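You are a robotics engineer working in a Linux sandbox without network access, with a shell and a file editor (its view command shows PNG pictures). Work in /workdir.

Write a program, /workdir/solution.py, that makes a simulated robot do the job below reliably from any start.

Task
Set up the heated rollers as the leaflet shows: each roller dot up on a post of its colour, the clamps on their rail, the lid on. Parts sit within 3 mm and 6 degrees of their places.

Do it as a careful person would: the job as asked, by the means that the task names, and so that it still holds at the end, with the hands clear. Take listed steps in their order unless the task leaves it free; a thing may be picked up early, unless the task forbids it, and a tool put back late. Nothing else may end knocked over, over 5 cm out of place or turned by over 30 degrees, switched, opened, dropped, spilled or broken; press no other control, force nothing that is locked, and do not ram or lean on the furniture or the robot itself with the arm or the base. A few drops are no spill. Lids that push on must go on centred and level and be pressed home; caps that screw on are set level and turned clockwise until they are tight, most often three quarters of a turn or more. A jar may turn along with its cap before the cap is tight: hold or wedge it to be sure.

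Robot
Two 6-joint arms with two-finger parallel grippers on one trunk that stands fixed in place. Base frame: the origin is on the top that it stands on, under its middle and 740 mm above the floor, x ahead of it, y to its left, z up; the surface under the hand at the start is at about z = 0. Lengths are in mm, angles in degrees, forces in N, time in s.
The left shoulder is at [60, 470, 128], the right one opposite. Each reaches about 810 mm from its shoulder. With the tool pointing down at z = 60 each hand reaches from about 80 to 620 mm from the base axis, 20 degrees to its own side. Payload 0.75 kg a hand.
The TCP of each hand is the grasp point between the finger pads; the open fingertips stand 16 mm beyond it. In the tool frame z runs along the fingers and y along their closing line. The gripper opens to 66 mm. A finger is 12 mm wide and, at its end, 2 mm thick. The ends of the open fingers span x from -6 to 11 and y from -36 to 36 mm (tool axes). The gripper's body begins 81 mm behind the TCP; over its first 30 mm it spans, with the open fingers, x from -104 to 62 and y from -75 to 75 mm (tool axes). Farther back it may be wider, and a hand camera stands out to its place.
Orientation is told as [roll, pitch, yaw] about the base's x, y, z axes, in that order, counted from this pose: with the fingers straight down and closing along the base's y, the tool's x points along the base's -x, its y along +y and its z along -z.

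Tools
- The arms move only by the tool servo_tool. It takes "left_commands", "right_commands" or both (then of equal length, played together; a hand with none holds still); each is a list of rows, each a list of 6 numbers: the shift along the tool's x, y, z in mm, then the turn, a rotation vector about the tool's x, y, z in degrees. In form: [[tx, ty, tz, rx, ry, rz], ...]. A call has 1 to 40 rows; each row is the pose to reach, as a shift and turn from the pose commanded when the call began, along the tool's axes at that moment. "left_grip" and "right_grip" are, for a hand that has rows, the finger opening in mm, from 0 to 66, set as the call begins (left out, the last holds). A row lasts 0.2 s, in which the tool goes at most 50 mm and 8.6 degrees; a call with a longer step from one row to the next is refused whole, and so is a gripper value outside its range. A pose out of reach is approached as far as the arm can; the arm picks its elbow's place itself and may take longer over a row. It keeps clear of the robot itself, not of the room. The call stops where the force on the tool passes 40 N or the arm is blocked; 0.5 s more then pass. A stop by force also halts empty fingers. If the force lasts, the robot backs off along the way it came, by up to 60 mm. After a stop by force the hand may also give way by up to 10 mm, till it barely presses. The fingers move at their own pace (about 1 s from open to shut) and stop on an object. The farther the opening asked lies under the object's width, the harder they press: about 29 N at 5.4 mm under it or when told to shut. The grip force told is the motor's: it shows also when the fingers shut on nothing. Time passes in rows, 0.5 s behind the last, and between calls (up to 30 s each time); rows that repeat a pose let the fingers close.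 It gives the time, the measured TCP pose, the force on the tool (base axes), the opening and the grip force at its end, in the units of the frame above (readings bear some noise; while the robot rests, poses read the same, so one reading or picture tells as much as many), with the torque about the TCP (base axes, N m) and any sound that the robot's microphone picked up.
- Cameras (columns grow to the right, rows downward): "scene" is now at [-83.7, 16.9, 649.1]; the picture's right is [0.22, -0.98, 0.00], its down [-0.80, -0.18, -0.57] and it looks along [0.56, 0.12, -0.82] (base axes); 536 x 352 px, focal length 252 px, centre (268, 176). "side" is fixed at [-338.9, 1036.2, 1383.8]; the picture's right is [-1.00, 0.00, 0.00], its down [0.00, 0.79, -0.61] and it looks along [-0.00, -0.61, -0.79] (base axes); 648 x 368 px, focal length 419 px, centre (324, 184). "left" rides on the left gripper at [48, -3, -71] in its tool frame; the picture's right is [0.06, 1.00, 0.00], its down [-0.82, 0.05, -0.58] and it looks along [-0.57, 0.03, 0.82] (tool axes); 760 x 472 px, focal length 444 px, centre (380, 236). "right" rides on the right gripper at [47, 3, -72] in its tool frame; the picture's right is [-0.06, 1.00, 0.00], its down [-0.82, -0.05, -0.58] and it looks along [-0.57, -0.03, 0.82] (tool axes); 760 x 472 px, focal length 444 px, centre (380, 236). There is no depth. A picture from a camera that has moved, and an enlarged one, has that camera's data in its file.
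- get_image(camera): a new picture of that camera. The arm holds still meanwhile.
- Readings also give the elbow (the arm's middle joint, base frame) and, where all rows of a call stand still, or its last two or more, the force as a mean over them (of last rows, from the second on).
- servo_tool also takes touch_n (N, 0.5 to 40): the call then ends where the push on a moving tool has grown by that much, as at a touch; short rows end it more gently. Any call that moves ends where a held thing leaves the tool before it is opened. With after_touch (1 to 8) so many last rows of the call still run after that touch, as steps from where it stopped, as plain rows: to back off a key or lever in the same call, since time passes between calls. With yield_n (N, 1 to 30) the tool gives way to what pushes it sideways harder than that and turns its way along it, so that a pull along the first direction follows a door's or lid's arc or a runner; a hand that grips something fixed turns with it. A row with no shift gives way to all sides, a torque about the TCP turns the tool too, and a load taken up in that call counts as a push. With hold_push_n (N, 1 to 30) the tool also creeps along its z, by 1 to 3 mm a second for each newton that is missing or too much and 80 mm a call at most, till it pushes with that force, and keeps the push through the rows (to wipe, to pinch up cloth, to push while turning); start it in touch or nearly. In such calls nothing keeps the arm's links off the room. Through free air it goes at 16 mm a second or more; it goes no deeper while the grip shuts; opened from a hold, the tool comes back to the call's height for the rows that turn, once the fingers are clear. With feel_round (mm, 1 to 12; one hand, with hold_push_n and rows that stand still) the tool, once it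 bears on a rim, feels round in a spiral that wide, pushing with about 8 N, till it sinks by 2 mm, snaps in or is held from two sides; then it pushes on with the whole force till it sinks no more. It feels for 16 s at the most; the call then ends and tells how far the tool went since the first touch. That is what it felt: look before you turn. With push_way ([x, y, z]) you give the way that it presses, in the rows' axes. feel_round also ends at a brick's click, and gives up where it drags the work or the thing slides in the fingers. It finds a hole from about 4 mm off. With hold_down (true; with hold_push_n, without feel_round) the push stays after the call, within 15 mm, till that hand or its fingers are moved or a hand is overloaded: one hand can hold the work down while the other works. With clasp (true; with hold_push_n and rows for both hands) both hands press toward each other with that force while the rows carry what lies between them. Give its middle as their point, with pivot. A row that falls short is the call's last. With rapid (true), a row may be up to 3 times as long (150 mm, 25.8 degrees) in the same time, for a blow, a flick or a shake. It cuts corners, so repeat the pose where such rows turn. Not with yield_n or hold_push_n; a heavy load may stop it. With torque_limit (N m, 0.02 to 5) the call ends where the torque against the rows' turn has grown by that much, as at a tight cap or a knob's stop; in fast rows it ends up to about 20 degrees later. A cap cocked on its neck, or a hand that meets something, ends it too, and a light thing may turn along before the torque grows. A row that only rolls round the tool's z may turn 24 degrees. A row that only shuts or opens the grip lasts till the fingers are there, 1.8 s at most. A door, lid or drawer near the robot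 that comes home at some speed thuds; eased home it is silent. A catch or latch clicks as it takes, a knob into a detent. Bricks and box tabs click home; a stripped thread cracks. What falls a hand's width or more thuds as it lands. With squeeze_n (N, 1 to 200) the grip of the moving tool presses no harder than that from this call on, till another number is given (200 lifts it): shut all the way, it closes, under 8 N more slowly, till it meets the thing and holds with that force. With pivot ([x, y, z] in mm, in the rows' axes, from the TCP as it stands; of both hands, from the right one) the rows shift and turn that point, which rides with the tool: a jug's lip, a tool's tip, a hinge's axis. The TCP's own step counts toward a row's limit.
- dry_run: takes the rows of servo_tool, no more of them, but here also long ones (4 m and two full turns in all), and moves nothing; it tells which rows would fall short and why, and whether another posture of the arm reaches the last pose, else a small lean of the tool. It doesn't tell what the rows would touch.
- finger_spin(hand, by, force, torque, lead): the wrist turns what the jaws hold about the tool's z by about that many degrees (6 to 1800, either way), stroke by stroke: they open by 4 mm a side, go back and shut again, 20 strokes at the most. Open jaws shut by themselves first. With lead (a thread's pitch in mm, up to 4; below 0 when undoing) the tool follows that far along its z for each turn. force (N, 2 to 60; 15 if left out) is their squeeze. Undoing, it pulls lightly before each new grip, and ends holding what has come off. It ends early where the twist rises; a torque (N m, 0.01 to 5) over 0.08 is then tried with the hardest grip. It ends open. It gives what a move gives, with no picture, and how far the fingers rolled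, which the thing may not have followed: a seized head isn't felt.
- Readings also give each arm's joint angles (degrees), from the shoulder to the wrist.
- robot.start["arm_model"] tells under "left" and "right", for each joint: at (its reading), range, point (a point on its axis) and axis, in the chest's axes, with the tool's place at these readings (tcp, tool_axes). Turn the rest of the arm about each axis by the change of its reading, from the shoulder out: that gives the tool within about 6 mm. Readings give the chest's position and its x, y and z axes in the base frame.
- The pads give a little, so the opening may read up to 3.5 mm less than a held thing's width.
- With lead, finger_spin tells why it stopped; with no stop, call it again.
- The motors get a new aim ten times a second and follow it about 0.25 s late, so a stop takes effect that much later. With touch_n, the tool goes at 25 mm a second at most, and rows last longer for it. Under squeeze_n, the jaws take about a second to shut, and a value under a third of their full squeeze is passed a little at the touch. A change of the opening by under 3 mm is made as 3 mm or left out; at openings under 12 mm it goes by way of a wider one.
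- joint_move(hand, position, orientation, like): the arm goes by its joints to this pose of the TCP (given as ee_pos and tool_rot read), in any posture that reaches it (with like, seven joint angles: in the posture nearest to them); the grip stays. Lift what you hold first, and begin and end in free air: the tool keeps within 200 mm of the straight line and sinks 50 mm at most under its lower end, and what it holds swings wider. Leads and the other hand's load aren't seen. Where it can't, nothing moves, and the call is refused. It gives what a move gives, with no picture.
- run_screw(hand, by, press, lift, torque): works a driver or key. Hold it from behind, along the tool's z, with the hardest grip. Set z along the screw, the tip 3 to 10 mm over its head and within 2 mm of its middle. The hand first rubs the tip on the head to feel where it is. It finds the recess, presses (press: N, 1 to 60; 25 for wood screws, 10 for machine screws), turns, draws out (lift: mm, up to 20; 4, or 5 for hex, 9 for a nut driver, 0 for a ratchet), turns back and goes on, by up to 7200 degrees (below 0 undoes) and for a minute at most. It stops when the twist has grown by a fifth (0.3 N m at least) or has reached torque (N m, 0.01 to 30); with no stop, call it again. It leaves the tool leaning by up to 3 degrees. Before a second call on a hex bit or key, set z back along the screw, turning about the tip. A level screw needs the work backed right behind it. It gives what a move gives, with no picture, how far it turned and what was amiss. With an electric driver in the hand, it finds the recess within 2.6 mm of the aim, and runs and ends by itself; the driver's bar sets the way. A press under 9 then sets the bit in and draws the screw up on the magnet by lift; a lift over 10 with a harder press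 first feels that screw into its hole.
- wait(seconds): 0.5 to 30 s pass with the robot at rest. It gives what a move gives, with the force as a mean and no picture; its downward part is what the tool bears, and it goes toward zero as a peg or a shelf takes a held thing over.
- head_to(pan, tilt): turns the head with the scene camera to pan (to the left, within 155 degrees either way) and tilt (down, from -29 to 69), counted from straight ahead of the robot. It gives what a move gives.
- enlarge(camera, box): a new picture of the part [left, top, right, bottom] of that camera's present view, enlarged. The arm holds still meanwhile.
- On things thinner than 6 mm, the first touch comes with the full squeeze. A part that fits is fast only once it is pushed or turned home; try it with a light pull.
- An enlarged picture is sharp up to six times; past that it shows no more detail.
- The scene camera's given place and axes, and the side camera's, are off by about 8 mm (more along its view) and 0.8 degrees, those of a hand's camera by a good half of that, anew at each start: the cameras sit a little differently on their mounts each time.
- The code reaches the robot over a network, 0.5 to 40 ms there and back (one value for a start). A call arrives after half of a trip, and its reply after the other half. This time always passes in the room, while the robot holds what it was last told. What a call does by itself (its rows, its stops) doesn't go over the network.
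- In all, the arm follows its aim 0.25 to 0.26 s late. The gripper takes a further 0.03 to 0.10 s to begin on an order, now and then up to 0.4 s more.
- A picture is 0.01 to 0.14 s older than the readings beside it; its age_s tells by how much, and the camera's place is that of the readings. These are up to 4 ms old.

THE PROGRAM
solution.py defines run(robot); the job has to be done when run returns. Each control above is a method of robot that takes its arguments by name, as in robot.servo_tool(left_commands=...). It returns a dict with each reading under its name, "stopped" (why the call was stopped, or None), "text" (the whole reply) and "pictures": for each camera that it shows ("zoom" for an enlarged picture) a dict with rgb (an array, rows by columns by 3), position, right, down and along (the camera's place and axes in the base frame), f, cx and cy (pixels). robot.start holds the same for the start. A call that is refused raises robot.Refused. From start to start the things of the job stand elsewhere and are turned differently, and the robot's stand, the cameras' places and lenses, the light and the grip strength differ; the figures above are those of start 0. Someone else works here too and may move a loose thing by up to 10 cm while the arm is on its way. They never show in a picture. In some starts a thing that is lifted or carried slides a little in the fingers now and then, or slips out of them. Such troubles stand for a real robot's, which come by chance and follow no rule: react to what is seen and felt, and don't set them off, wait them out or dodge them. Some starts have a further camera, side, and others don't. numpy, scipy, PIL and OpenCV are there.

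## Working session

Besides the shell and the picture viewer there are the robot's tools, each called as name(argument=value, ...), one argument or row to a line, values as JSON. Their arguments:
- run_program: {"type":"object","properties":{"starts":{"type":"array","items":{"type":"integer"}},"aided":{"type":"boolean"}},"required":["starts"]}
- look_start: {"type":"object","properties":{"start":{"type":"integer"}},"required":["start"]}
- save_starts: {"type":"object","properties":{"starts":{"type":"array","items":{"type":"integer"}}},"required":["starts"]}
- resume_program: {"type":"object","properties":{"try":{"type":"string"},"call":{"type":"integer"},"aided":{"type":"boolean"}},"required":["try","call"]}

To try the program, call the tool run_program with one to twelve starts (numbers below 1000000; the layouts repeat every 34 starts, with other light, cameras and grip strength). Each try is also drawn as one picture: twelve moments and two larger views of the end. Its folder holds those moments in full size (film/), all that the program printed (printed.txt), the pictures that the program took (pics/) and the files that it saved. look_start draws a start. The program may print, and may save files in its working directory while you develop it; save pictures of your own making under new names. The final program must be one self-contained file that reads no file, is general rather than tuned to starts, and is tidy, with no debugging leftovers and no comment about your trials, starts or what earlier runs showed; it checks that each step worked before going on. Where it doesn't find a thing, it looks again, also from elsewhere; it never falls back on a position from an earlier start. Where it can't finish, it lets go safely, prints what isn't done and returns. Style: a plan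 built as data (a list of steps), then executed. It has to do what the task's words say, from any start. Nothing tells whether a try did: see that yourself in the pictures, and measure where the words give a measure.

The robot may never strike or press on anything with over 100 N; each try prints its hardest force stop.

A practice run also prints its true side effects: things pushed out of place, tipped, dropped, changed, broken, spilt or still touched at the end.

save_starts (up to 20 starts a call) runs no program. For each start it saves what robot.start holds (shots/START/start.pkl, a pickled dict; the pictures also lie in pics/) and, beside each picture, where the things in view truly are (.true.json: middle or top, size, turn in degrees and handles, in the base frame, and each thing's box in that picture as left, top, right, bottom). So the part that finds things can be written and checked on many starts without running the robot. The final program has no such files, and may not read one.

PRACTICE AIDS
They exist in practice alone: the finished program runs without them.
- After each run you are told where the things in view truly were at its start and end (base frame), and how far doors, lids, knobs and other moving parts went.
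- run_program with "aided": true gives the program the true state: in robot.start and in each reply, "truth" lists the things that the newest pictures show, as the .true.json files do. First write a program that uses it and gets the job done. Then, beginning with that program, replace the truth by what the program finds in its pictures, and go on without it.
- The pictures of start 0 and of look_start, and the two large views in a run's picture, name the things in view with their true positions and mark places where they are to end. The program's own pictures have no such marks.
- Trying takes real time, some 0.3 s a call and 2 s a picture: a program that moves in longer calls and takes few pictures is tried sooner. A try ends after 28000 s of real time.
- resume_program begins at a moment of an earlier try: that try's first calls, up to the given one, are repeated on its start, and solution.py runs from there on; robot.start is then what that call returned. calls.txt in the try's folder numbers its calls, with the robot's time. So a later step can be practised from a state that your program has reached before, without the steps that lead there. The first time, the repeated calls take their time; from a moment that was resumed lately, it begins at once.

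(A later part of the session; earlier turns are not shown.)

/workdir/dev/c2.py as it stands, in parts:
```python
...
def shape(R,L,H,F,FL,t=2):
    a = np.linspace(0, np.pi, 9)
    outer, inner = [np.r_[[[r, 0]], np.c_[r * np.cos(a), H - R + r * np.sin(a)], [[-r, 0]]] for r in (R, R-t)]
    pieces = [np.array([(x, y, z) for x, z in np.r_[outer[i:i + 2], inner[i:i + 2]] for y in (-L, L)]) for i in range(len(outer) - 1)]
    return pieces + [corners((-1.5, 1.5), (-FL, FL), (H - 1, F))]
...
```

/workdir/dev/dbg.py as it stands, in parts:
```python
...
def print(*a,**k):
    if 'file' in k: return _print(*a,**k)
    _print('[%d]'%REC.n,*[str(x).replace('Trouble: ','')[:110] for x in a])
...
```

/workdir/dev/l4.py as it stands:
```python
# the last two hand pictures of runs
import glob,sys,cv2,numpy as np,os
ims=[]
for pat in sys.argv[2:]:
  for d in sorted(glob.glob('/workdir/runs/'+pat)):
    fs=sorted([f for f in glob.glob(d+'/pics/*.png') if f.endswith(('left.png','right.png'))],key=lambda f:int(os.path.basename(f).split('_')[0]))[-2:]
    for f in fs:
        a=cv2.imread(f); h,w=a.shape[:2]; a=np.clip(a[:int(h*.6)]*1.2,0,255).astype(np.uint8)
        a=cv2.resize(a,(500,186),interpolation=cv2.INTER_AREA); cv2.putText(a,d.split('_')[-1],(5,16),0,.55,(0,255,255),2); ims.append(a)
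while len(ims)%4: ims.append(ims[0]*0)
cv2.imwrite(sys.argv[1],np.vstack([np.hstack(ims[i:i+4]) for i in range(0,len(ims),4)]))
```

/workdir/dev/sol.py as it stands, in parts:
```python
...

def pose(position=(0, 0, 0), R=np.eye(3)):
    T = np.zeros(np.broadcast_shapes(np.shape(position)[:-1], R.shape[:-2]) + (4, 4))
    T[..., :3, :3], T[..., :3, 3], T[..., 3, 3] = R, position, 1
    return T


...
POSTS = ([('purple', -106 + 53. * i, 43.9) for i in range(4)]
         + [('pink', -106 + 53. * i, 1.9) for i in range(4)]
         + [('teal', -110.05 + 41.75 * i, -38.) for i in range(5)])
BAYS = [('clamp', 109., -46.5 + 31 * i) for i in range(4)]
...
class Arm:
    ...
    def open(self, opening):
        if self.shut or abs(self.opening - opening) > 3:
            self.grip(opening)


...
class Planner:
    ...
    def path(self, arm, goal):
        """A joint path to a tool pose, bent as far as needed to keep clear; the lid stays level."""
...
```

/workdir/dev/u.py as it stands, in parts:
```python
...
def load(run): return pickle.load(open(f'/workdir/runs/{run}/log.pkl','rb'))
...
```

View /workdir/dev/lids040.png

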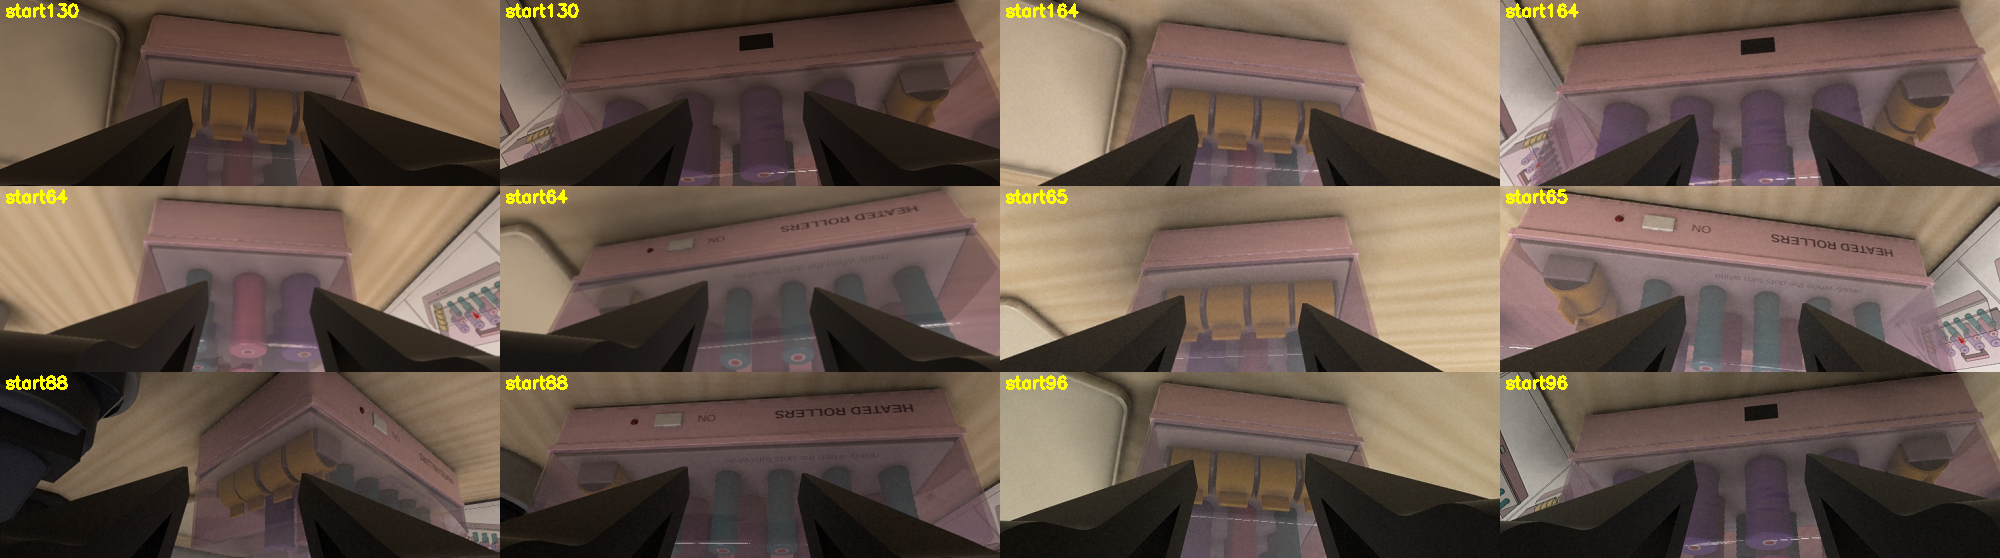

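run_program(
  starts=[32,33,97,198,136,137,148,150,152,153,154,155],
)

```text
start 32: the program ran to its end; ended at 1067 s after 600 calls; force stops 0; side effects: none; picture: runs/041_start32/film.png
truly, at the start (base frame, mm): roller heater middle [310.0, 134.0, 47.0], turned 6.0 degrees; large purple hair roller middle [281.0, -185.0, 35.0], turned 90.0 degrees; large purple hair roller middle [397.0, -235.0, 35.0], turned 90.0 degrees; large purple hair roller middle [339.0, -285.0, 35.0], turned 90.0 degrees; large purple hair roller middle [455.0, -335.0, 35.0], turned 90.0 degrees; medium pink hair roller middle [455.0, -185.0, 35.0], turned 90.0 degrees; medium pink hair roller middle [339.0, -235.0, 35.0], turned 90.0 degrees; medium pink hair roller middle [397.0, -285.0, 35.0], turned 90.0 degrees; medium pink hair roller middle [229.0, -355.0, 31.0], turned -121.0 degrees; small teal hair roller middle [339.0, -185.0, 35.0], turned 90.0 degrees; small teal hair roller middle [455.0, -235.0, 35.0], turned 90.0 degrees; small teal hair roller middle [259.0, -404.0, 35.0], turned -116.0 degrees; small teal hair roller middle [397.0, -335.0, 35.0], turned 90.0 degrees; small teal hair roller middle [397.0, -185.0, 35.0], turned 90.0 degrees; yellow roller clamp middle [175.0, -203.0, 19.0], turned 133.0 degrees; yellow roller clamp middle [339.0, -383.0, 23.0], turned -15.0 degrees
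truly, at the end (base frame, mm): roller heater middle [310.0, 134.0, 47.0], turned 6.0 degrees; large purple hair roller middle [252.0, 172.0, 79.0], turned 67.0 degrees; large purple hair roller middle [306.0, 177.0, 79.0], turned 156.0 degrees; large purple hair roller middle [358.0, 184.0, 79.0], turned 172.0 degrees; large purple hair roller middle [200.0, 165.0, 79.0], turned 156.0 degrees; medium pink hair roller middle [258.0, 130.0, 79.0], turned 156.0 degrees; medium pink hair roller middle [205.0, 124.0, 79.0], turned 125.0 degrees; medium pink hair roller middle [311.0, 136.0, 79.0], turned -143.0 degrees; medium pink hair roller middle [363.0, 142.0, 79.0], turned -53.0 degrees; small teal hair roller middle [205.0, 84.0, 79.0], turned 119.0 degrees; small teal hair roller middle [247.0, 88.0, 79.0], turned 159.0 degrees; small teal hair roller middle [372.0, 102.0, 79.0], turned -64.0 degrees; small teal hair roller middle [330.0, 98.0, 79.0], turned 157.0 degrees; small teal hair roller middle [289.0, 93.0, 79.0], turned 140.0 degrees; yellow roller clamp middle [425.0, 99.0, 67.0], turned -173.0 degrees; yellow roller clamp middle [421.0, 130.0, 67.0], turned 7.0 degrees
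The rollers, the clamps and the lid are in place.

start 33: the program ran to its end; ended at 756 s after 462 calls; force stops 0; side effects: none; picture: runs/041_start33/film.png
truly, at the start (base frame, mm): roller heater middle [304.0, 68.0, 47.0], turned -80.0 degrees; large purple hair roller middle [282.0, -186.0, 35.0], turned 88.0 degrees; large purple hair roller middle [397.0, -239.0, 35.0], turned 88.0 degrees; large purple hair roller middle [337.0, -287.0, 35.0], turned 88.0 degrees; large purple hair roller middle [452.0, -341.0, 35.0], turned 88.0 degrees; medium pink hair roller middle [456.0, -191.0, 35.0], turned 88.0 degrees; medium pink hair roller middle [339.0, -237.0, 35.0], turned 88.0 degrees; medium pink hair roller middle [395.0, -289.0, 35.0], turned 88.0 degrees; medium pink hair roller middle [154.0, -231.0, 31.0], turned 37.0 degrees; small teal hair roller middle [340.0, -187.0, 35.0], turned 88.0 degrees; small teal hair roller middle [455.0, -241.0, 35.0], turned 88.0 degrees; small teal hair roller middle [276.0, -403.0, 35.0], turned -32.0 degrees; small teal hair roller middle [394.0, -339.0, 35.0], turned 88.0 degrees; small teal hair roller middle [398.0, -189.0, 35.0], turned 88.0 degrees; yellow roller clamp middle [212.0, -316.0, 19.0], turned -142.0 degrees; yellow roller clamp middle [335.0, -385.0, 23.0], turned -17.0 degrees
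truly, at the end (base frame, mm): roller heater middle [304.0, 68.0, 47.0], turned -80.0 degrees; large purple hair roller middle [328.0, 180.0, 79.0], turned 146.0 degrees; large purple hair roller middle [356.0, 24.0, 79.0], turned 85.0 degrees; large purple hair roller middle [347.0, 76.0, 79.0], turned 115.0 degrees; large purple hair roller middle [338.0, 128.0, 79.0], turned 158.0 degrees; medium pink hair roller middle [286.0, 173.0, 79.0], turned 129.0 degrees; medium pink hair roller middle [305.0, 69.0, 79.0], turned 98.0 degrees; medium pink hair roller middle [296.0, 121.0, 79.0], turned 129.0 degrees; medium pink hair roller middle [315.0, 17.0, 79.0], turned 138.0 degrees; small teal hair roller middle [262.0, 88.0, 79.0], turned 114.0 degrees; small teal hair roller middle [247.0, 169.0, 79.0], turned 144.0 degrees; small teal hair roller middle [269.0, 47.0, 79.0], turned 27.0 degrees; small teal hair roller middle [276.0, 6.0, 79.0], turned 128.0 degrees; small teal hair roller middle [254.0, 129.0, 79.0], turned 114.0 degrees; yellow roller clamp middle [370.0, -30.0, 67.0], turned 100.0 degrees; yellow roller clamp middle [278.0, -47.0, 67.0], turned -80.0 degrees
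The rollers, the clamps and the lid are in place.

start 97: the program ran to its end; ended at 907 s after 528 calls; force stops 0; side effects: none; picture: runs/041_start97/film.png
truly, at the start (base frame, mm): roller heater middle [346.0, 86.0, 47.0], turned -96.0 degrees; large purple hair roller middle [281.0, -185.0, 35.0], turned 90.0 degrees; large purple hair roller middle [397.0, -235.0, 35.0], turned 90.0 degrees; large purple hair roller middle [339.0, -285.0, 35.0], turned 90.0 degrees; large purple hair roller middle [455.0, -335.0, 35.0], turned 90.0 degrees; medium pink hair roller middle [455.0, -185.0, 35.0], turned 90.0 degrees; medium pink hair roller middle [339.0, -235.0, 35.0], turned 90.0 degrees; medium pink hair roller middle [397.0, -285.0, 35.0], turned 90.0 degrees; medium pink hair roller middle [168.0, -236.0, 31.0], turned 46.0 degrees; small teal hair roller middle [339.0, -185.0, 35.0], turned 90.0 degrees; small teal hair roller middle [455.0, -235.0, 35.0], turned 90.0 degrees; small teal hair roller middle [260.0, -295.0, 35.0], turned 123.0 degrees; small teal hair roller middle [397.0, -335.0, 35.0], turned 90.0 degrees; small teal hair roller middle [397.0, -185.0, 35.0], turned 90.0 degrees; yellow roller clamp middle [140.0, -366.0, 19.0], turned 55.0 degrees; yellow roller clamp middle [339.0, -383.0, 23.0], turned -15.0 degrees
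truly, at the end (base frame, mm): roller heater middle [346.0, 86.0, 47.0], turned -96.0 degrees; large purple hair roller middle [402.0, 187.0, 79.0], turned 114.0 degrees; large purple hair roller middle [384.0, 29.0, 79.0], turned 85.0 degrees; large purple hair roller middle [396.0, 135.0, 79.0], turned 159.0 degrees; large purple hair roller middle [390.0, 81.0, 79.0], turned 114.0 degrees; medium pink hair roller middle [348.0, 86.0, 79.0], turned 112.0 degrees; medium pink hair roller middle [354.0, 139.0, 79.0], turned 159.0 degrees; medium pink hair roller middle [360.0, 191.0, 79.0], turned 176.0 degrees; medium pink hair roller middle [342.0, 34.0, 79.0], turned 115.0 degrees; small teal hair roller middle [321.0, 200.0, 79.0], turned 143.0 degrees; small teal hair roller middle [316.0, 159.0, 79.0], turned 85.0 degrees; small teal hair roller middle [302.0, 34.0, 79.0], turned -140.0 degrees; small teal hair roller middle [307.0, 75.0, 79.0], turned 131.0 degrees; small teal hair roller middle [311.0, 117.0, 79.0], turned 96.0 degrees; yellow roller clamp middle [381.0, -26.0, 67.0], turned 84.0 degrees; yellow roller clamp middle [287.0, -17.0, 67.0], turned -96.0 degrees
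Trouble: a teal roller is not where it was
The rollers, the clamps and the lid are in place.

start 198: the program ran to its end; ended at 742 s after 459 calls; force stops 0; side effects: none; picture: runs/041_start198/film.png
truly, at the start (base frame, mm): roller heater middle [338.0, -19.0, 47.0], turned -161.0 degrees; large purple hair roller middle [281.0, -185.0, 35.0], turned 90.0 degrees; large purple hair roller middle [397.0, -235.0, 35.0], turned 90.0 degrees; large purple hair roller middle [339.0, -285.0, 35.0], turned 90.0 degrees; large purple hair roller middle [455.0, -335.0, 35.0], turned 90.0 degrees; medium pink hair roller middle [455.0, -185.0, 35.0], turned 90.0 degrees; medium pink hair roller middle [339.0, -235.0, 35.0], turned 90.0 degrees; medium pink hair roller middle [397.0, -285.0, 35.0], turned 90.0 degrees; medium pink hair roller middle [155.0, -352.0, 31.0], turned 73.0 degrees; small teal hair roller middle [339.0, -185.0, 35.0], turned 90.0 degrees; small teal hair roller middle [455.0, -235.0, 35.0], turned 90.0 degrees; small teal hair roller middle [88.0, -237.0, 31.0], turned 168.0 degrees; small teal hair roller middle [397.0, -335.0, 35.0], turned 90.0 degrees; small teal hair roller middle [397.0, -185.0, 35.0], turned 90.0 degrees; yellow roller clamp middle [168.0, -213.0, 19.0], turned 36.0 degrees; yellow roller clamp middle [339.0, -383.0, 23.0], turned -15.0 degrees
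truly, at the end (base frame, mm): roller heater middle [338.0, -19.0, 47.0], turned -161.0 degrees; large purple hair roller middle [402.0, -43.0, 79.0], turned 80.0 degrees; large purple hair roller middle [352.0, -60.0, 79.0], turned 94.0 degrees; large purple hair roller middle [302.0, -77.0, 79.0], turned 126.0 degrees; large purple hair roller middle [453.0, -26.0, 79.0], turned 123.0 degrees; medium pink hair roller middle [339.0, -20.0, 79.0], turned 123.0 degrees; medium pink hair roller middle [388.0, -3.0, 79.0], turned 139.0 degrees; medium pink hair roller middle [438.0, 14.0, 79.0], turned -42.0 degrees; medium pink hair roller middle [288.0, -38.0, 79.0], turned 167.0 degrees; small teal hair roller middle [391.0, 40.0, 79.0], turned 104.0 degrees; small teal hair roller middle [430.0, 53.0, 79.0], turned 140.0 degrees; small teal hair roller middle [272.0, -1.0, 79.0], turned -113.0 degrees; small teal hair roller middle [312.0, 13.0, 79.0], turned 155.0 degrees; small teal hair roller middle [351.0, 26.0, 79.0], turned 108.0 degrees; yellow roller clamp middle [220.0, -10.0, 67.0], turned 19.0 degrees; yellow roller clamp middle [230.0, -38.0, 67.0], turned 19.0 degrees
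Trouble: a purple roller is not where it was
The rollers, the clamps and the lid are in place.

start 136: the program ran to its end; ended at 1083 s after 609 calls; force stops 0; side effects: none; picture: runs/041_start136/film.png
truly, at the start (base frame, mm): roller heater middle [329.0, 140.0, 47.0], turned 89.0 degrees; large purple hair roller middle [281.0, -185.0, 35.0], turned 90.0 degrees; large purple hair roller middle [397.0, -235.0, 35.0], turned 90.0 degrees; large purple hair roller middle [339.0, -285.0, 35.0], turned 90.0 degrees; large purple hair roller middle [455.0, -335.0, 35.0], turned 90.0 degrees; medium pink hair roller middle [455.0, -185.0, 35.0], turned 90.0 degrees; medium pink hair roller middle [339.0, -235.0, 35.0], turned 90.0 degrees; medium pink hair roller middle [397.0, -285.0, 35.0], turned 90.0 degrees; medium pink hair roller middle [128.0, -263.0, 31.0], turned 52.0 degrees; small teal hair roller middle [339.0, -185.0, 35.0], turned 90.0 degrees; small teal hair roller middle [455.0, -235.0, 35.0], turned 90.0 degrees; small teal hair roller middle [133.0, -325.0, 31.0], turned -175.0 degrees; small teal hair roller middle [397.0, -335.0, 35.0], turned 90.0 degrees; small teal hair roller middle [397.0, -185.0, 35.0], turned 90.0 degrees; yellow roller clamp middle [191.0, -275.0, 19.0], turned -62.0 degrees; yellow roller clamp middle [339.0, -383.0, 23.0], turned -15.0 degrees
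truly, at the end (base frame, mm): roller heater middle [329.0, 140.0, 47.0], turned 89.0 degrees; large purple hair roller middle [284.0, 141.0, 79.0], turned 89.0 degrees; large purple hair roller middle [286.0, 193.0, 79.0], turned 149.0 degrees; large purple hair roller middle [283.0, 35.0, 79.0], turned 135.0 degrees; large purple hair roller middle [283.0, 88.0, 79.0], turned 149.0 degrees; medium pink hair roller middle [327.0, 193.0, 79.0], turned 149.0 degrees; medium pink hair roller middle [325.0, 34.0, 79.0], turned 58.0 degrees; medium pink hair roller middle [326.0, 140.0, 79.0], turned -180.0 degrees; medium pink hair roller middle [325.0, 87.0, 79.0], turned -175.0 degrees; small teal hair roller middle [365.0, 30.0, 79.0], turned 58.0 degrees; small teal hair roller middle [365.0, 71.0, 79.0], turned 135.0 degrees; small teal hair roller middle [367.0, 196.0, 79.0], turned -101.0 degrees; small teal hair roller middle [367.0, 155.0, 79.0], turned -149.0 degrees; small teal hair roller middle [366.0, 113.0, 79.0], turned 149.0 degrees; yellow roller clamp middle [378.0, 248.0, 67.0], turned 89.0 degrees; yellow roller clamp middle [347.0, 249.0, 67.0], turned 89.0 degrees
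The rollers, the clamps and the lid are in place.

start 137: the program ran to its end; ended at 763 s after 455 calls; force stops 0; side effects: none; picture: runs/041_start137/film.png
truly, at the start (base frame, mm): roller heater middle [285.0, 93.0, 47.0], turned -21.0 degrees; large purple hair roller middle [281.0, -185.0, 35.0], turned 90.0 degrees; large purple hair roller middle [397.0, -235.0, 35.0], turned 90.0 degrees; large purple hair roller middle [339.0, -285.0, 35.0], turned 90.0 degrees; large purple hair roller middle [455.0, -335.0, 35.0], turned 90.0 degrees; medium pink hair roller middle [455.0, -185.0, 35.0], turned 90.0 degrees; medium pink hair roller middle [339.0, -235.0, 35.0], turned 90.0 degrees; medium pink hair roller middle [397.0, -285.0, 35.0], turned 90.0 degrees; medium pink hair roller middle [121.0, -345.0, 31.0], turned -145.0 degrees; small teal hair roller middle [339.0, -185.0, 35.0], turned 90.0 degrees; small teal hair roller middle [455.0, -235.0, 35.0], turned 90.0 degrees; small teal hair roller middle [267.0, -229.0, 35.0], turned 85.0 degrees; small teal hair roller middle [397.0, -335.0, 35.0], turned 90.0 degrees; small teal hair roller middle [397.0, -185.0, 35.0], turned 90.0 degrees; yellow roller clamp middle [74.0, -248.0, 19.0], turned 66.0 degrees; yellow roller clamp middle [339.0, -383.0, 23.0], turned -15.0 degrees
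truly, at the end (base frame, mm): roller heater middle [285.0, 93.0, 47.0], turned -21.0 degrees; large purple hair roller middle [252.0, 153.0, 79.0], turned 83.0 degrees; large purple hair roller middle [301.0, 135.0, 79.0], turned -65.0 degrees; large purple hair roller middle [351.0, 116.0, 79.0], turned 103.0 degrees; large purple hair roller middle [202.0, 173.0, 79.0], turned -170.0 degrees; medium pink hair roller middle [187.0, 133.0, 79.0], turned 158.0 degrees; medium pink hair roller middle [237.0, 115.0, 79.0], turned 113.0 degrees; medium pink hair roller middle [286.0, 95.0, 79.0], turned 144.0 degrees; medium pink hair roller middle [335.0, 76.0, 79.0], turned -1.0 degrees; small teal hair roller middle [169.0, 98.0, 79.0], turned 124.0 degrees; small teal hair roller middle [208.0, 83.0, 79.0], turned 146.0 degrees; small teal hair roller middle [286.0, 52.0, 79.0], turned 107.0 degrees; small teal hair roller middle [325.0, 37.0, 79.0], turned 129.0 degrees; small teal hair roller middle [247.0, 67.0, 79.0], turned 127.0 degrees; yellow roller clamp middle [404.0, 98.0, 67.0], turned 158.0 degrees; yellow roller clamp middle [371.0, 11.0, 67.0], turned -21.0 degrees
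The rollers, the clamps and the lid are in place.

start 148: the program ran to its end; ended at 699 s after 434 calls; force stops 0; side effects: none; picture: runs/041_start148/film.png
truly, at the start (base frame, mm): roller heater middle [298.0, 71.0, 47.0], turned -19.0 degrees; large purple hair roller middle [281.0, -185.0, 35.0], turned 90.0 degrees; large purple hair roller middle [397.0, -235.0, 35.0], turned 90.0 degrees; large purple hair roller middle [339.0, -285.0, 35.0], turned 90.0 degrees; large purple hair roller middle [455.0, -335.0, 35.0], turned 90.0 degrees; medium pink hair roller middle [455.0, -185.0, 35.0], turned 90.0 degrees; medium pink hair roller middle [339.0, -235.0, 35.0], turned 90.0 degrees; medium pink hair roller middle [397.0, -285.0, 35.0], turned 90.0 degrees; medium pink hair roller middle [137.0, -345.0, 31.0], turned 177.0 degrees; small teal hair roller middle [339.0, -185.0, 35.0], turned 90.0 degrees; small teal hair roller middle [455.0, -235.0, 35.0], turned 90.0 degrees; small teal hair roller middle [283.0, -386.0, 35.0], turned -17.0 degrees; small teal hair roller middle [397.0, -335.0, 35.0], turned 90.0 degrees; small teal hair roller middle [397.0, -185.0, 35.0], turned 90.0 degrees; yellow roller clamp middle [99.0, -237.0, 19.0], turned -177.0 degrees; yellow roller clamp middle [339.0, -383.0, 23.0], turned -15.0 degrees
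truly, at the end (base frame, mm): roller heater middle [298.0, 71.0, 47.0], turned -19.0 degrees; large purple hair roller middle [262.0, 131.0, 79.0], turned 103.0 degrees; large purple hair roller middle [363.0, 96.0, 79.0], turned 161.0 degrees; large purple hair roller middle [312.0, 113.0, 79.0], turned 115.0 degrees; large purple hair roller middle [211.0, 147.0, 79.0], turned 146.0 degrees; medium pink hair roller middle [248.0, 91.0, 79.0], turned 115.0 degrees; medium pink hair roller middle [198.0, 107.0, 79.0], turned 115.0 degrees; medium pink hair roller middle [299.0, 73.0, 79.0], turned 146.0 degrees; medium pink hair roller middle [348.0, 56.0, 79.0], turned -53.0 degrees; small teal hair roller middle [221.0, 58.0, 79.0], turned 115.0 degrees; small teal hair roller middle [181.0, 70.0, 79.0], turned 132.0 degrees; small teal hair roller middle [339.0, 17.0, 79.0], turned 25.0 degrees; small teal hair roller middle [260.0, 44.0, 79.0], turned 146.0 degrees; small teal hair roller middle [300.0, 31.0, 79.0], turned 115.0 degrees; yellow roller clamp middle [415.0, 80.0, 67.0], turned -19.0 degrees; yellow roller clamp middle [386.0, -6.0, 67.0], turned -18.0 degrees
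The rollers, the clamps and the lid are in place.

start 150: the program ran to its end; ended at 661 s after 412 calls; force stops 0; side effects: none; picture: runs/041_start150/film.png
truly, at the start (base frame, mm): roller heater middle [271.0, -9.0, 47.0], turned 8.0 degrees; large purple hair roller middle [281.0, -185.0, 35.0], turned 90.0 degrees; large purple hair roller middle [397.0, -235.0, 35.0], turned 90.0 degrees; large purple hair roller middle [339.0, -285.0, 35.0], turned 90.0 degrees; large purple hair roller middle [455.0, -335.0, 35.0], turned 90.0 degrees; medium pink hair roller middle [455.0, -185.0, 35.0], turned 90.0 degrees; medium pink hair roller middle [339.0, -235.0, 35.0], turned 90.0 degrees; medium pink hair roller middle [397.0, -285.0, 35.0], turned 90.0 degrees; medium pink hair roller middle [183.0, -208.0, 31.0], turned -79.0 degrees; small teal hair roller middle [339.0, -185.0, 35.0], turned 90.0 degrees; small teal hair roller middle [455.0, -235.0, 35.0], turned 90.0 degrees; small teal hair roller middle [208.0, -405.0, 31.0], turned 15.0 degrees; small teal hair roller middle [397.0, -335.0, 35.0], turned 90.0 degrees; small teal hair roller middle [397.0, -185.0, 35.0], turned 90.0 degrees; yellow roller clamp middle [198.0, -261.0, 19.0], turned 160.0 degrees; yellow roller clamp middle [339.0, -383.0, 23.0], turned -15.0 degrees
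truly, at the end (base frame, mm): roller heater middle [271.0, -9.0, 47.0], turned 8.0 degrees; large purple hair roller middle [212.0, 27.0, 79.0], turned 85.0 degrees; large purple hair roller middle [265.0, 35.0, 79.0], turned 97.0 degrees; large purple hair roller middle [160.0, 19.0, 79.0], turned 144.0 degrees; large purple hair roller middle [318.0, 42.0, 79.0], turned 112.0 degrees; medium pink hair roller middle [323.0, 0.0, 79.0], turned 97.0 degrees; medium pink hair roller middle [166.0, -23.0, 79.0], turned 127.0 degrees; medium pink hair roller middle [218.0, -15.0, 79.0], turned 132.0 degrees; medium pink hair roller middle [271.0, -7.0, 79.0], turned -87.0 degrees; small teal hair roller middle [251.0, -51.0, 79.0], turned 95.0 degrees; small teal hair roller middle [292.0, -44.0, 79.0], turned 159.0 degrees; small teal hair roller middle [333.0, -39.0, 79.0], turned 8.0 degrees; small teal hair roller middle [209.0, -57.0, 79.0], turned 114.0 degrees; small teal hair roller middle [168.0, -63.0, 79.0], turned 124.0 degrees; yellow roller clamp middle [372.0, 53.0, 67.0], turned 8.0 degrees; yellow roller clamp middle [385.0, -39.0, 67.0], turned 8.0 degrees
The rollers, the clamps and the lid are in place.

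start 152: the program ran to its end; ended at 836 s after 495 calls; force stops 0; side effects: none; picture: runs/041_start152/film.png
truly, at the start (base frame, mm): roller heater middle [321.0, 47.0, 47.0], turned 51.0 degrees; large purple hair roller middle [281.0, -185.0, 35.0], turned 90.0 degrees; large purple hair roller middle [397.0, -235.0, 35.0], turned 90.0 degrees; large purple hair roller middle [339.0, -285.0, 35.0], turned 90.0 degrees; large purple hair roller middle [455.0, -335.0, 35.0], turned 90.0 degrees; medium pink hair roller middle [455.0, -185.0, 35.0], turned 90.0 degrees; medium pink hair roller middle [339.0, -235.0, 35.0], turned 90.0 degrees; medium pink hair roller middle [397.0, -285.0, 35.0], turned 90.0 degrees; medium pink hair roller middle [138.0, -288.0, 31.0], turned -74.0 degrees; small teal hair roller middle [339.0, -185.0, 35.0], turned 90.0 degrees; small teal hair roller middle [455.0, -235.0, 35.0], turned 90.0 degrees; small teal hair roller middle [217.0, -236.0, 31.0], turned -3.0 degrees; small teal hair roller middle [397.0, -335.0, 35.0], turned 90.0 degrees; small teal hair roller middle [397.0, -185.0, 35.0], turned 90.0 degrees; yellow roller clamp middle [281.0, -383.0, 23.0], turned 0.0 degrees; yellow roller clamp middle [339.0, -383.0, 23.0], turned -15.0 degrees
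truly, at the end (base frame, mm): roller heater middle [321.0, 47.0, 47.0], turned 51.0 degrees; large purple hair roller middle [253.0, 34.0, 79.0], turned 112.0 degrees; large purple hair roller middle [320.0, 116.0, 79.0], turned 78.0 degrees; large purple hair roller middle [220.0, -7.0, 79.0], turned 125.0 degrees; large purple hair roller middle [286.0, 75.0, 79.0], turned 153.0 degrees; medium pink hair roller middle [319.0, 48.0, 79.0], turned 140.0 degrees; medium pink hair roller middle [253.0, -34.0, 79.0], turned 141.0 degrees; medium pink hair roller middle [286.0, 7.0, 79.0], turned 157.0 degrees; medium pink hair roller middle [352.0, 90.0, 79.0], turned 126.0 degrees; small teal hair roller middle [360.0, 35.0, 79.0], turned 111.0 degrees; small teal hair roller middle [334.0, 2.0, 79.0], turned 149.0 degrees; small teal hair roller middle [308.0, -30.0, 79.0], turned 15.0 degrees; small teal hair roller middle [387.0, 67.0, 79.0], turned 116.0 degrees; small teal hair roller middle [282.0, -62.0, 79.0], turned 139.0 degrees; yellow roller clamp middle [402.0, 121.0, 67.0], turned 51.0 degrees; yellow roller clamp middle [426.0, 102.0, 67.0], turned 51.0 degrees
The rollers, the clamps and the lid are in place.

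start 153: the program ran to its end; ended at 689 s after 441 calls; force stops 0; side effects: none; picture: runs/041_start153/film.png
truly, at the start (base frame, mm): roller heater middle [343.0, 30.0, 47.0], turned -88.0 degrees; large purple hair roller middle [281.0, -185.0, 35.0], turned 90.0 degrees; large purple hair roller middle [397.0, -235.0, 35.0], turned 90.0 degrees; large purple hair roller middle [339.0, -285.0, 35.0], turned 90.0 degrees; large purple hair roller middle [455.0, -335.0, 35.0], turned 90.0 degrees; medium pink hair roller middle [455.0, -185.0, 35.0], turned 90.0 degrees; medium pink hair roller middle [339.0, -235.0, 35.0], turned 90.0 degrees; medium pink hair roller middle [397.0, -285.0, 35.0], turned 90.0 degrees; medium pink hair roller middle [151.0, -293.0, 31.0], turned -43.0 degrees; small teal hair roller middle [339.0, -185.0, 35.0], turned 90.0 degrees; small teal hair roller middle [455.0, -235.0, 35.0], turned 90.0 degrees; small teal hair roller middle [267.0, -261.0, 35.0], turned 134.0 degrees; small teal hair roller middle [397.0, -335.0, 35.0], turned 90.0 degrees; small teal hair roller middle [397.0, -185.0, 35.0], turned 90.0 degrees; yellow roller clamp middle [146.0, -199.0, 19.0], turned 44.0 degrees; yellow roller clamp middle [339.0, -383.0, 23.0], turned -15.0 degrees
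truly, at the end (base frame, mm): roller heater middle [344.0, 30.0, 47.0], turned -88.0 degrees; large purple hair roller middle [384.0, 138.0, 79.0], turned 137.0 degrees; large purple hair roller middle [389.0, -21.0, 79.0], turned 106.0 degrees; large purple hair roller middle [387.0, 31.0, 79.0], turned 122.0 degrees; large purple hair roller middle [386.0, 84.0, 79.0], turned 121.0 degrees; medium pink hair roller middle [343.0, 136.0, 79.0], turned 137.0 degrees; medium pink hair roller middle [344.0, 83.0, 79.0], turned 76.0 degrees; medium pink hair roller middle [346.0, 30.0, 79.0], turned 89.0 degrees; medium pink hair roller middle [348.0, -23.0, 79.0], turned 64.0 degrees; small teal hair roller middle [304.0, 55.0, 79.0], turned 103.0 degrees; small teal hair roller middle [303.0, 139.0, 79.0], turned 105.0 degrees; small teal hair roller middle [307.0, -28.0, 79.0], turned 135.0 degrees; small teal hair roller middle [306.0, 13.0, 79.0], turned 123.0 degrees; small teal hair roller middle [303.0, 97.0, 79.0], turned 89.0 degrees; yellow roller clamp middle [394.0, -77.0, 67.0], turned 92.0 degrees; yellow roller clamp middle [301.0, -80.0, 67.0], turned -88.0 degrees
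Trouble: a clamp part has gone from before the fingers
The rollers, the clamps and the lid are in place.

start 154: the program ran to its end; ended at 961 s after 581 calls; force stops 0; side effects: none; picture: runs/041_start154/film.png
truly, at the start (base frame, mm): roller heater middle [218.0, 79.0, 47.0], turned 136.0 degrees; large purple hair roller middle [231.0, -185.0, 35.0], turned 90.0 degrees; large purple hair roller middle [347.0, -235.0, 35.0], turned 90.0 degrees; large purple hair roller middle [289.0, -285.0, 35.0], turned 90.0 degrees; large purple hair roller middle [405.0, -335.0, 35.0], turned 90.0 degrees; medium pink hair roller middle [405.0, -185.0, 35.0], turned 90.0 degrees; medium pink hair roller middle [289.0, -235.0, 35.0], turned 90.0 degrees; medium pink hair roller middle [347.0, -285.0, 35.0], turned 90.0 degrees; medium pink hair roller middle [225.0, -264.0, 35.0], turned -41.0 degrees; small teal hair roller middle [289.0, -185.0, 35.0], turned 90.0 degrees; small teal hair roller middle [405.0, -235.0, 35.0], turned 90.0 degrees; small teal hair roller middle [146.0, -243.0, 31.0], turned 149.0 degrees; small teal hair roller middle [347.0, -335.0, 35.0], turned 90.0 degrees; small teal hair roller middle [347.0, -185.0, 35.0], turned 90.0 degrees; yellow roller clamp middle [128.0, -315.0, 19.0], turned -24.0 degrees; yellow roller clamp middle [289.0, -383.0, 23.0], turned -15.0 degrees
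truly, at the end (base frame, mm): roller heater middle [218.0, 79.0, 47.0], turned 136.0 degrees; large purple hair roller middle [263.0, -26.0, 79.0], turned 93.0 degrees; large purple hair roller middle [150.0, 85.0, 79.0], turned -180.0 degrees; large purple hair roller middle [188.0, 47.0, 79.0], turned 136.0 degrees; large purple hair roller middle [225.0, 11.0, 79.0], turned 151.0 degrees; medium pink hair roller middle [255.0, 41.0, 79.0], turned 104.0 degrees; medium pink hair roller middle [292.0, 3.0, 79.0], turned 103.0 degrees; medium pink hair roller middle [217.0, 78.0, 79.0], turned 172.0 degrees; medium pink hair roller middle [179.0, 115.0, 79.0], turned -130.0 degrees; small teal hair roller middle [264.0, 88.0, 79.0], turned 89.0 degrees; small teal hair roller middle [323.0, 29.0, 79.0], turned 122.0 degrees; small teal hair roller middle [204.0, 146.0, 79.0], turned -60.0 degrees; small teal hair roller middle [234.0, 117.0, 79.0], turned 121.0 degrees; small teal hair roller middle [293.0, 58.0, 79.0], turned 89.0 degrees; yellow roller clamp middle [173.0, 190.0, 67.0], turned 136.0 degrees; yellow roller clamp middle [152.0, 167.0, 67.0], turned 136.0 degrees
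Trouble: a purple part has slipped out of the fingers
Trouble: a purple roller is not where it was
Trouble: a pink part has slipped out of the fingers
Trouble: the lid does not sit on the heater
The rollers, the clamps and the lid are in place.

start 155: the program ran to its end; ended at 813 s after 490 calls; force stops 0; side effects: none; picture: runs/041_start155/film.png
truly, at the start (base frame, mm): roller heater middle [319.0, 23.0, 47.0], turned 28.0 degrees; large purple hair roller middle [281.0, -185.0, 35.0], turned 90.0 degrees; large purple hair roller middle [397.0, -235.0, 35.0], turned 90.0 degrees; large purple hair roller middle [339.0, -285.0, 35.0], turned 90.0 degrees; large purple hair roller middle [455.0, -335.0, 35.0], turned 90.0 degrees; medium pink hair roller middle [455.0, -185.0, 35.0], turned 90.0 degrees; medium pink hair roller middle [339.0, -235.0, 35.0], turned 90.0 degrees; medium pink hair roller middle [397.0, -285.0, 35.0], turned 90.0 degrees; medium pink hair roller middle [229.0, -205.0, 31.0], turned 27.0 degrees; small teal hair roller middle [339.0, -185.0, 35.0], turned 90.0 degrees; small teal hair roller middle [455.0, -235.0, 35.0], turned 90.0 degrees; small teal hair roller middle [260.0, -384.0, 35.0], turned 40.0 degrees; small teal hair roller middle [397.0, -335.0, 35.0], turned 90.0 degrees; small teal hair roller middle [397.0, -185.0, 35.0], turned 90.0 degrees; yellow roller clamp middle [195.0, -335.0, 19.0], turned -59.0 degrees; yellow roller clamp middle [339.0, -383.0, 23.0], turned -15.0 degrees
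truly, at the end (base frame, mm): roller heater middle [319.0, 23.0, 47.0], turned 28.0 degrees; large purple hair roller middle [205.0, 12.0, 79.0], turned 118.0 degrees; large purple hair roller middle [346.0, 88.0, 79.0], turned 149.0 degrees; large purple hair roller middle [251.0, 37.0, 79.0], turned 135.0 degrees; large purple hair roller middle [298.0, 62.0, 79.0], turned 133.0 degrees; medium pink hair roller middle [365.0, 50.0, 79.0], turned 118.0 degrees; medium pink hair roller middle [319.0, 26.0, 79.0], turned 118.0 degrees; medium pink hair roller middle [225.0, -25.0, 79.0], turned 134.0 degrees; medium pink hair roller middle [272.0, 0.0, 79.0], turned 55.0 degrees; small teal hair roller middle [240.0, -62.0, 79.0], turned 118.0 degrees; small teal hair roller middle [351.0, -3.0, 79.0], turned 135.0 degrees; small teal hair roller middle [387.0, 16.0, 79.0], turned 39.0 degrees; small teal hair roller middle [277.0, -42.0, 79.0], turned 133.0 degrees; small teal hair roller middle [314.0, -23.0, 79.0], turned 120.0 degrees; yellow roller clamp middle [394.0, 115.0, 67.0], turned 29.0 degrees; yellow roller clamp middle [438.0, 34.0, 67.0], turned 28.0 degrees
The rollers, the clamps and the lid are in place.
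```

```bash
cd /workdir/dev; python l4.py lids041.png '041_*'; ls ../runs/041_start32; cat ../runs/041_start32/pics/$(ls ../runs/041_start32/pics | grep zoom.json | tail -1)
cat > fin.py <<'E'
import numpy as np,glob,os,json,cv2
from sol import POSTS,BAYS
D={32:((310,134,6),[(252,172),(306,177),(358,184),(200,165),(258,130),(205,124),(311,136),(363,142),(205,84),(247,88),(372,102),(330,98),(289,93)],[(425,99,-173),(421,130,7)]),
33:((304,68,-80),[(328,180),(356,24),(347,76),(338,128),(286,173),(305,69),(296,121),(315,17),(262,88),(247,169),(269,47),(276,6),(254,129)],[(370,-30,100),(278,-47,-80)]),
97:((346,86,-96),[(402,187),(384,29),(396,135),(390,81),(348,86),(354,139),(360,191),(342,34),(321,200),(316,159),(302,34),(307,75),(311,117)],[(381,-26,84),(287,-17,-96)]),
198:((338,-19,-161),[(402,-43),(352,-60),(302,-77),(453,-26),(339,-20),(388,-3),(438,14),(288,-38),(391,40),(430,53),(272,-1),(312,13),(351,26)],[(220,-10,19),(230,-38,19)]),
136:((329,140,89),[(284,141),(286,193),(283,35),(283,88),(327,193),(325,34),(326,140),(325,87),(365,30),(365,71),(367,196),(367,155),(366,113)],[(378,248,89),(347,249,89)]),
137:((285,93,-21),[(252,153),(301,135),(351,116),(202,173),(187,133),(237,115),(286,95),(335,76),(169,98),(208,83),(286,52),(325,37),(247,67)],[(404,98,158),(371,11,-21)]),
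148:((298,71,-19),[(262,131),(363,96),(312,113),(211,147),(248,91),(198,107),(299,73),(348,56),(221,58),(181,70),(339,17),(260,44),(300,31)],[(415,80,-19),(386,-6,-18)]),
150:((271,-9,8),[(212,27),(265,35),(160,19),(318,42),(323,0),(166,-23),(218,-15),(271,-7),(251,-51),(292,-44),(333,-39),(209,-57),(168,-63)],[(372,53,8),(385,-39,8)]),
152:((321,47,51),[(253,34),(320,116),(220,-7),(286,75),(319,48),(253,-34),(286,7),(352,90),(360,35),(334,2),(308,-30),(387,67),(282,-62)],[(402,121,51),(426,102,51)]),
153:((344,30,-88),[(384,138),(389,-21),(387,31),(386,84),(343,136),(344,83),(346,30),(348,-23),(304,55),(303,139),(307,-28),(306,13),(303,97)],[(394,-77,92),(301,-80,-88)]),
154:((218,79,136),[(263,-26),(150,85),(188,47),(225,11),(255,41),(292,3),(217,78),(179,115),(264,88),(323,29),(204,146),(234,117),(293,58)],[(173,190,136),(152,167,136)]),
155:((319,23,28),[(205,12),(346,88),(251,37),(298,62),(365,50),(319,26),(225,-25),(272,0),(240,-62),(351,-3),(387,16),(277,-42),(314,-23)],[(394,115,29),(438,34,28)])}
K=[p[0] for p in POSTS]; ims=[]
for s,(H,R,C) in D.items():
    f=lambda x,y:(complex(x,y)-complex(*H[:2]))*np.exp(-1j*np.radians(H[2]))
    m=[min((abs(f(*r)-complex(*p[1:])),p) for p in POSTS if p[0]==k) for r,k in zip(R,K)]
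    c=[min(abs(f(*r[:2])-complex(*p[1:])) for p in BAYS) for r in C]
    print(s,'posts',len({p for _,p in m}),'roller max %.1f'%max(d for d,_ in m),'clamp max %.1f'%max(c),'turn',max(abs((r[2]-H[2]+90)%180-90) for r in C))
    d=f'/workdir/runs/041_start{s}/pics/'
    fs=sorted(glob.glob(d+'*_zoom.png'),key=lambda f:int(os.path.basename(f).split('_')[0])); n=[int(os.path.basename(f).split('_')[0]) for f in fs]
    groups=np.split(np.arange(len(n)),np.flatnonzero(np.diff(n)>1)+1); g=[g for g in groups if len(g)>=6][-1]
    X,Y=np.meshgrid(np.arange(-165,165,.66),np.arange(125,-125,-.66)); P=(X+1j*Y)*np.exp(1j*np.radians(H[2]))+complex(*H[:2]); P=np.stack([P.real,P.imag,P.real*0+95],-1)
    out=np.zeros(P.shape,np.uint8)
    for i in g:
        j=json.load(open(fs[i][:-3]+'json')); a=cv2.imread(fs[i]); L=(P-j['position'])@np.c_[j['right'],j['down'],j['along']]
        u=(j['f']*L[...,0]/L[...,2]+j['cx']-.5).astype(np.float32); v=(j['f']*L[...,1]/L[...,2]+j['cy']-.5).astype(np.float32)
        ok=(u>-.6)&(v>-.6)&(u<a.shape[1]-.4)&(v<a.shape[0]-.4); out[ok]=cv2.remap(a,u,v,cv2.INTER_CUBIC,borderMode=cv2.BORDER_REPLICATE)[ok]
    cv2.putText(out,str(s),(5,18),0,.6,(0,255,255),2); ims.append(out)
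cv2.imwrite('dots041.png',np.vstack([np.hstack(ims[i:i+4]) for i in range(0,12,4)]))
E
python fin.py
```

```text
calls.txt
film
film.png
pics
printed.txt
solution.py
{"position": [-83.0, 0.1, 647.8], "right": [0.0009, -1.0, 0.0], "down": [-0.8284, -0.0008, -0.5601], "along": [0.5601, 0.0005, -0.8284], "f": 987.1, "cx": 948.0, "cy": 112.0, "age_s": 0.038}32 posts 13 roller max 1.6 clamp max 1.7 turn 1
33 posts 13 roller max 1.5 clamp max 1.8 turn 0
97 posts 13 roller max 1.4 clamp max 1.5 turn 0
198 posts 13 roller max 1.3 clamp max 1.8 turn 0Traceback (most recent call last):
  File "/workdir/dev/fin.py", line 23, in <module>
    groups=np.split(np.arange(len(n)),np.flatnonzero(np.diff(n)>1)+1); g=[g for g in groups if len(g)>=6][-1]
                                                                         ~~~~~~~~~~~~~~~~~~~~~~~~~~~~~~~~^^^^
IndexError: list index out of range
```

View /workdir/dev/lids041.png

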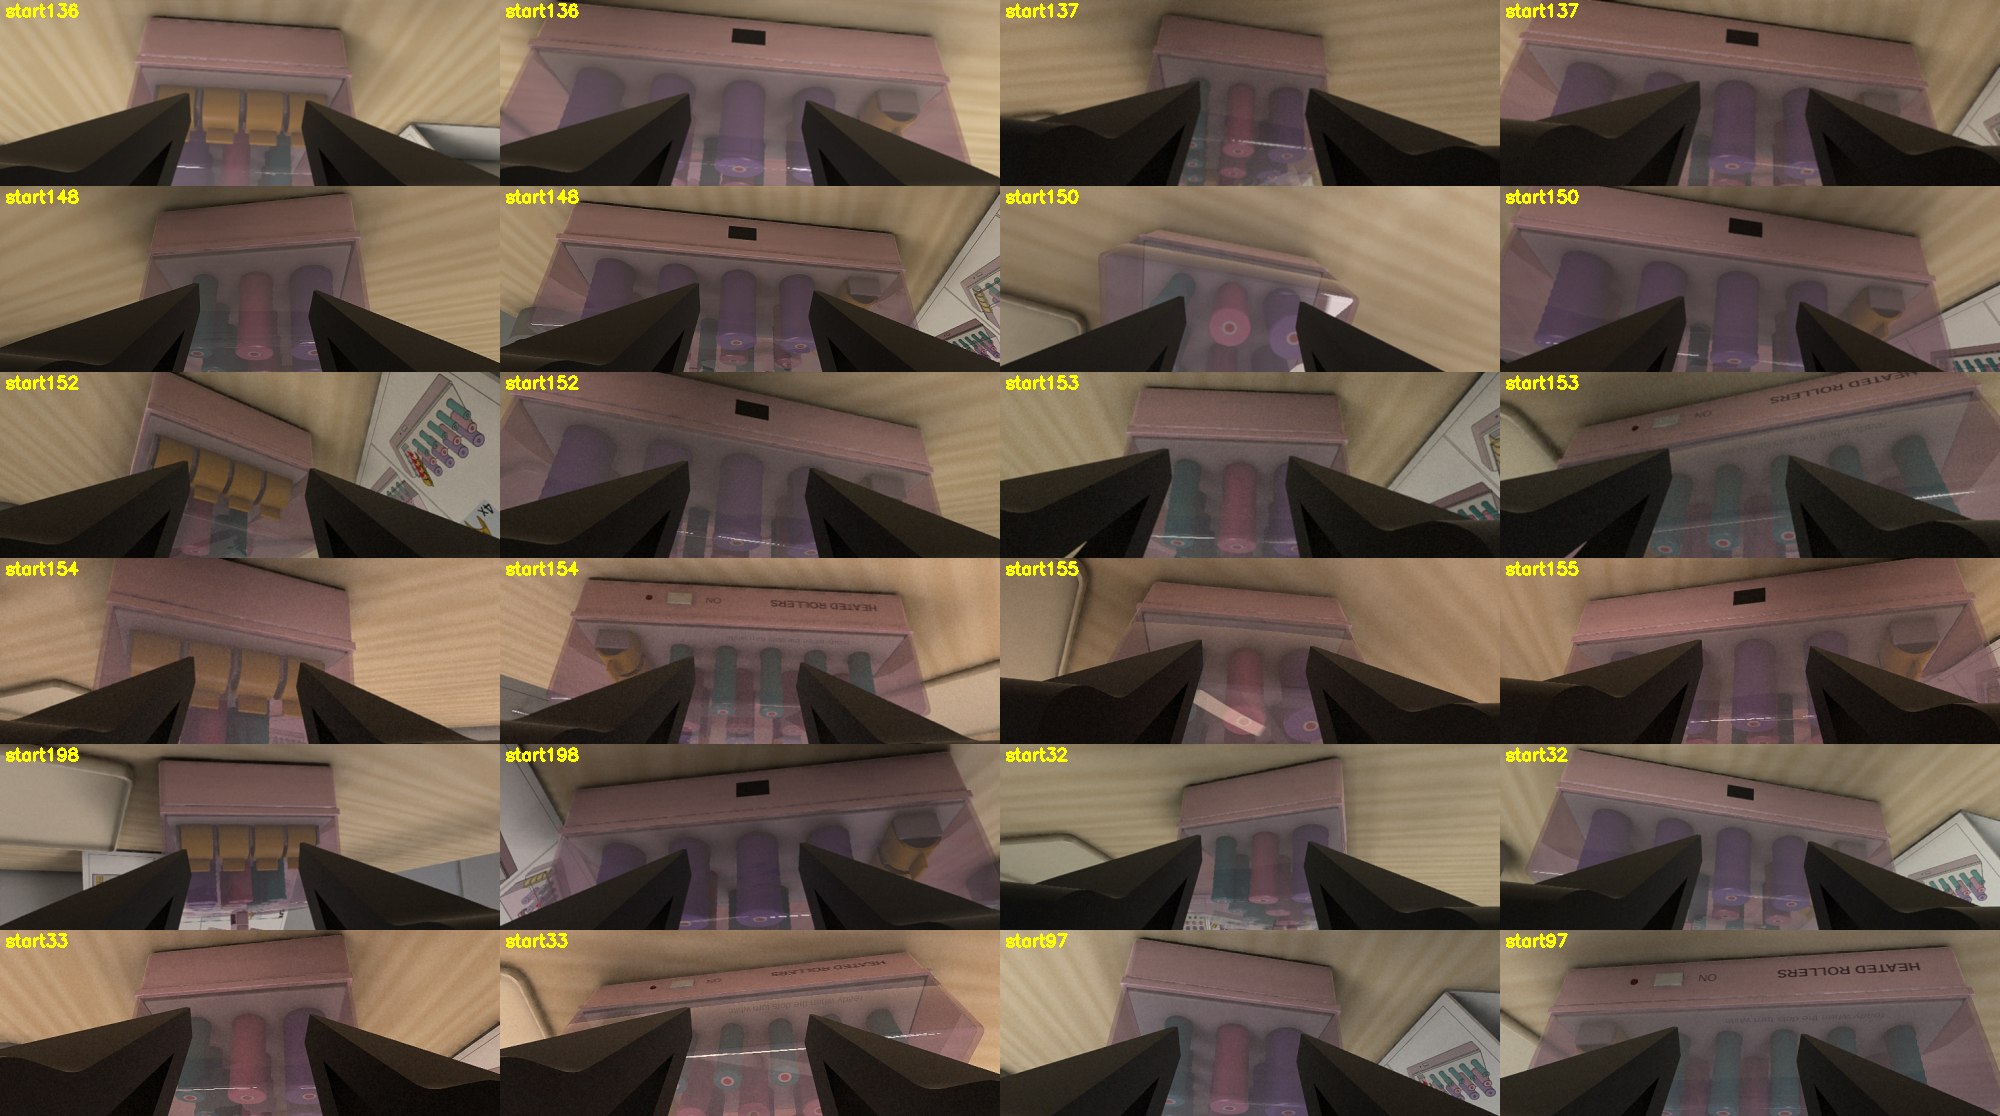

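```bash
cd /workdir/dev; sed -i "s/g=\[g for g in groups if len(g)>=6\]\[-1\]/J=lambda g:[(lambda j:(j['cx']\/\/24,j['cy']\/\/24))(json.load(open(fs[i][:-3]+'json'))) for i in g]; g=[g for g in groups if len(g)==len(groups[0]) and np.abs(np.subtract(J(g),J(groups[0]))).max()<=1][-1]/" fin.py; python fin.py
```

```text
32 posts 13 roller max 1.6 clamp max 1.7 turn 1
33 posts 13 roller max 1.5 clamp max 1.8 turn 0
97 posts 13 roller max 1.4 clamp max 1.5 turn 0
198 posts 13 roller max 1.3 clamp max 1.8 turn 0
136 posts 13 roller max 1.2 clamp max 0.7 turn 0
137 posts 13 roller max 1.5 clamp max 1.0 turn 1
148 posts 13 roller max 1.2 clamp max 2.5 turn 1
150 posts 13 roller max 1.3 clamp max 1.0 turn 0
152 posts 13 roller max 1.1 clamp max 1.0 turn 0
153 posts 13 roller max 1.1 clamp max 0.6 turn 0
154 posts 13 roller max 1.4 clamp max 2.1 turn 0
155 posts 13 roller max 1.6 clamp max 1.3 turn 1
```

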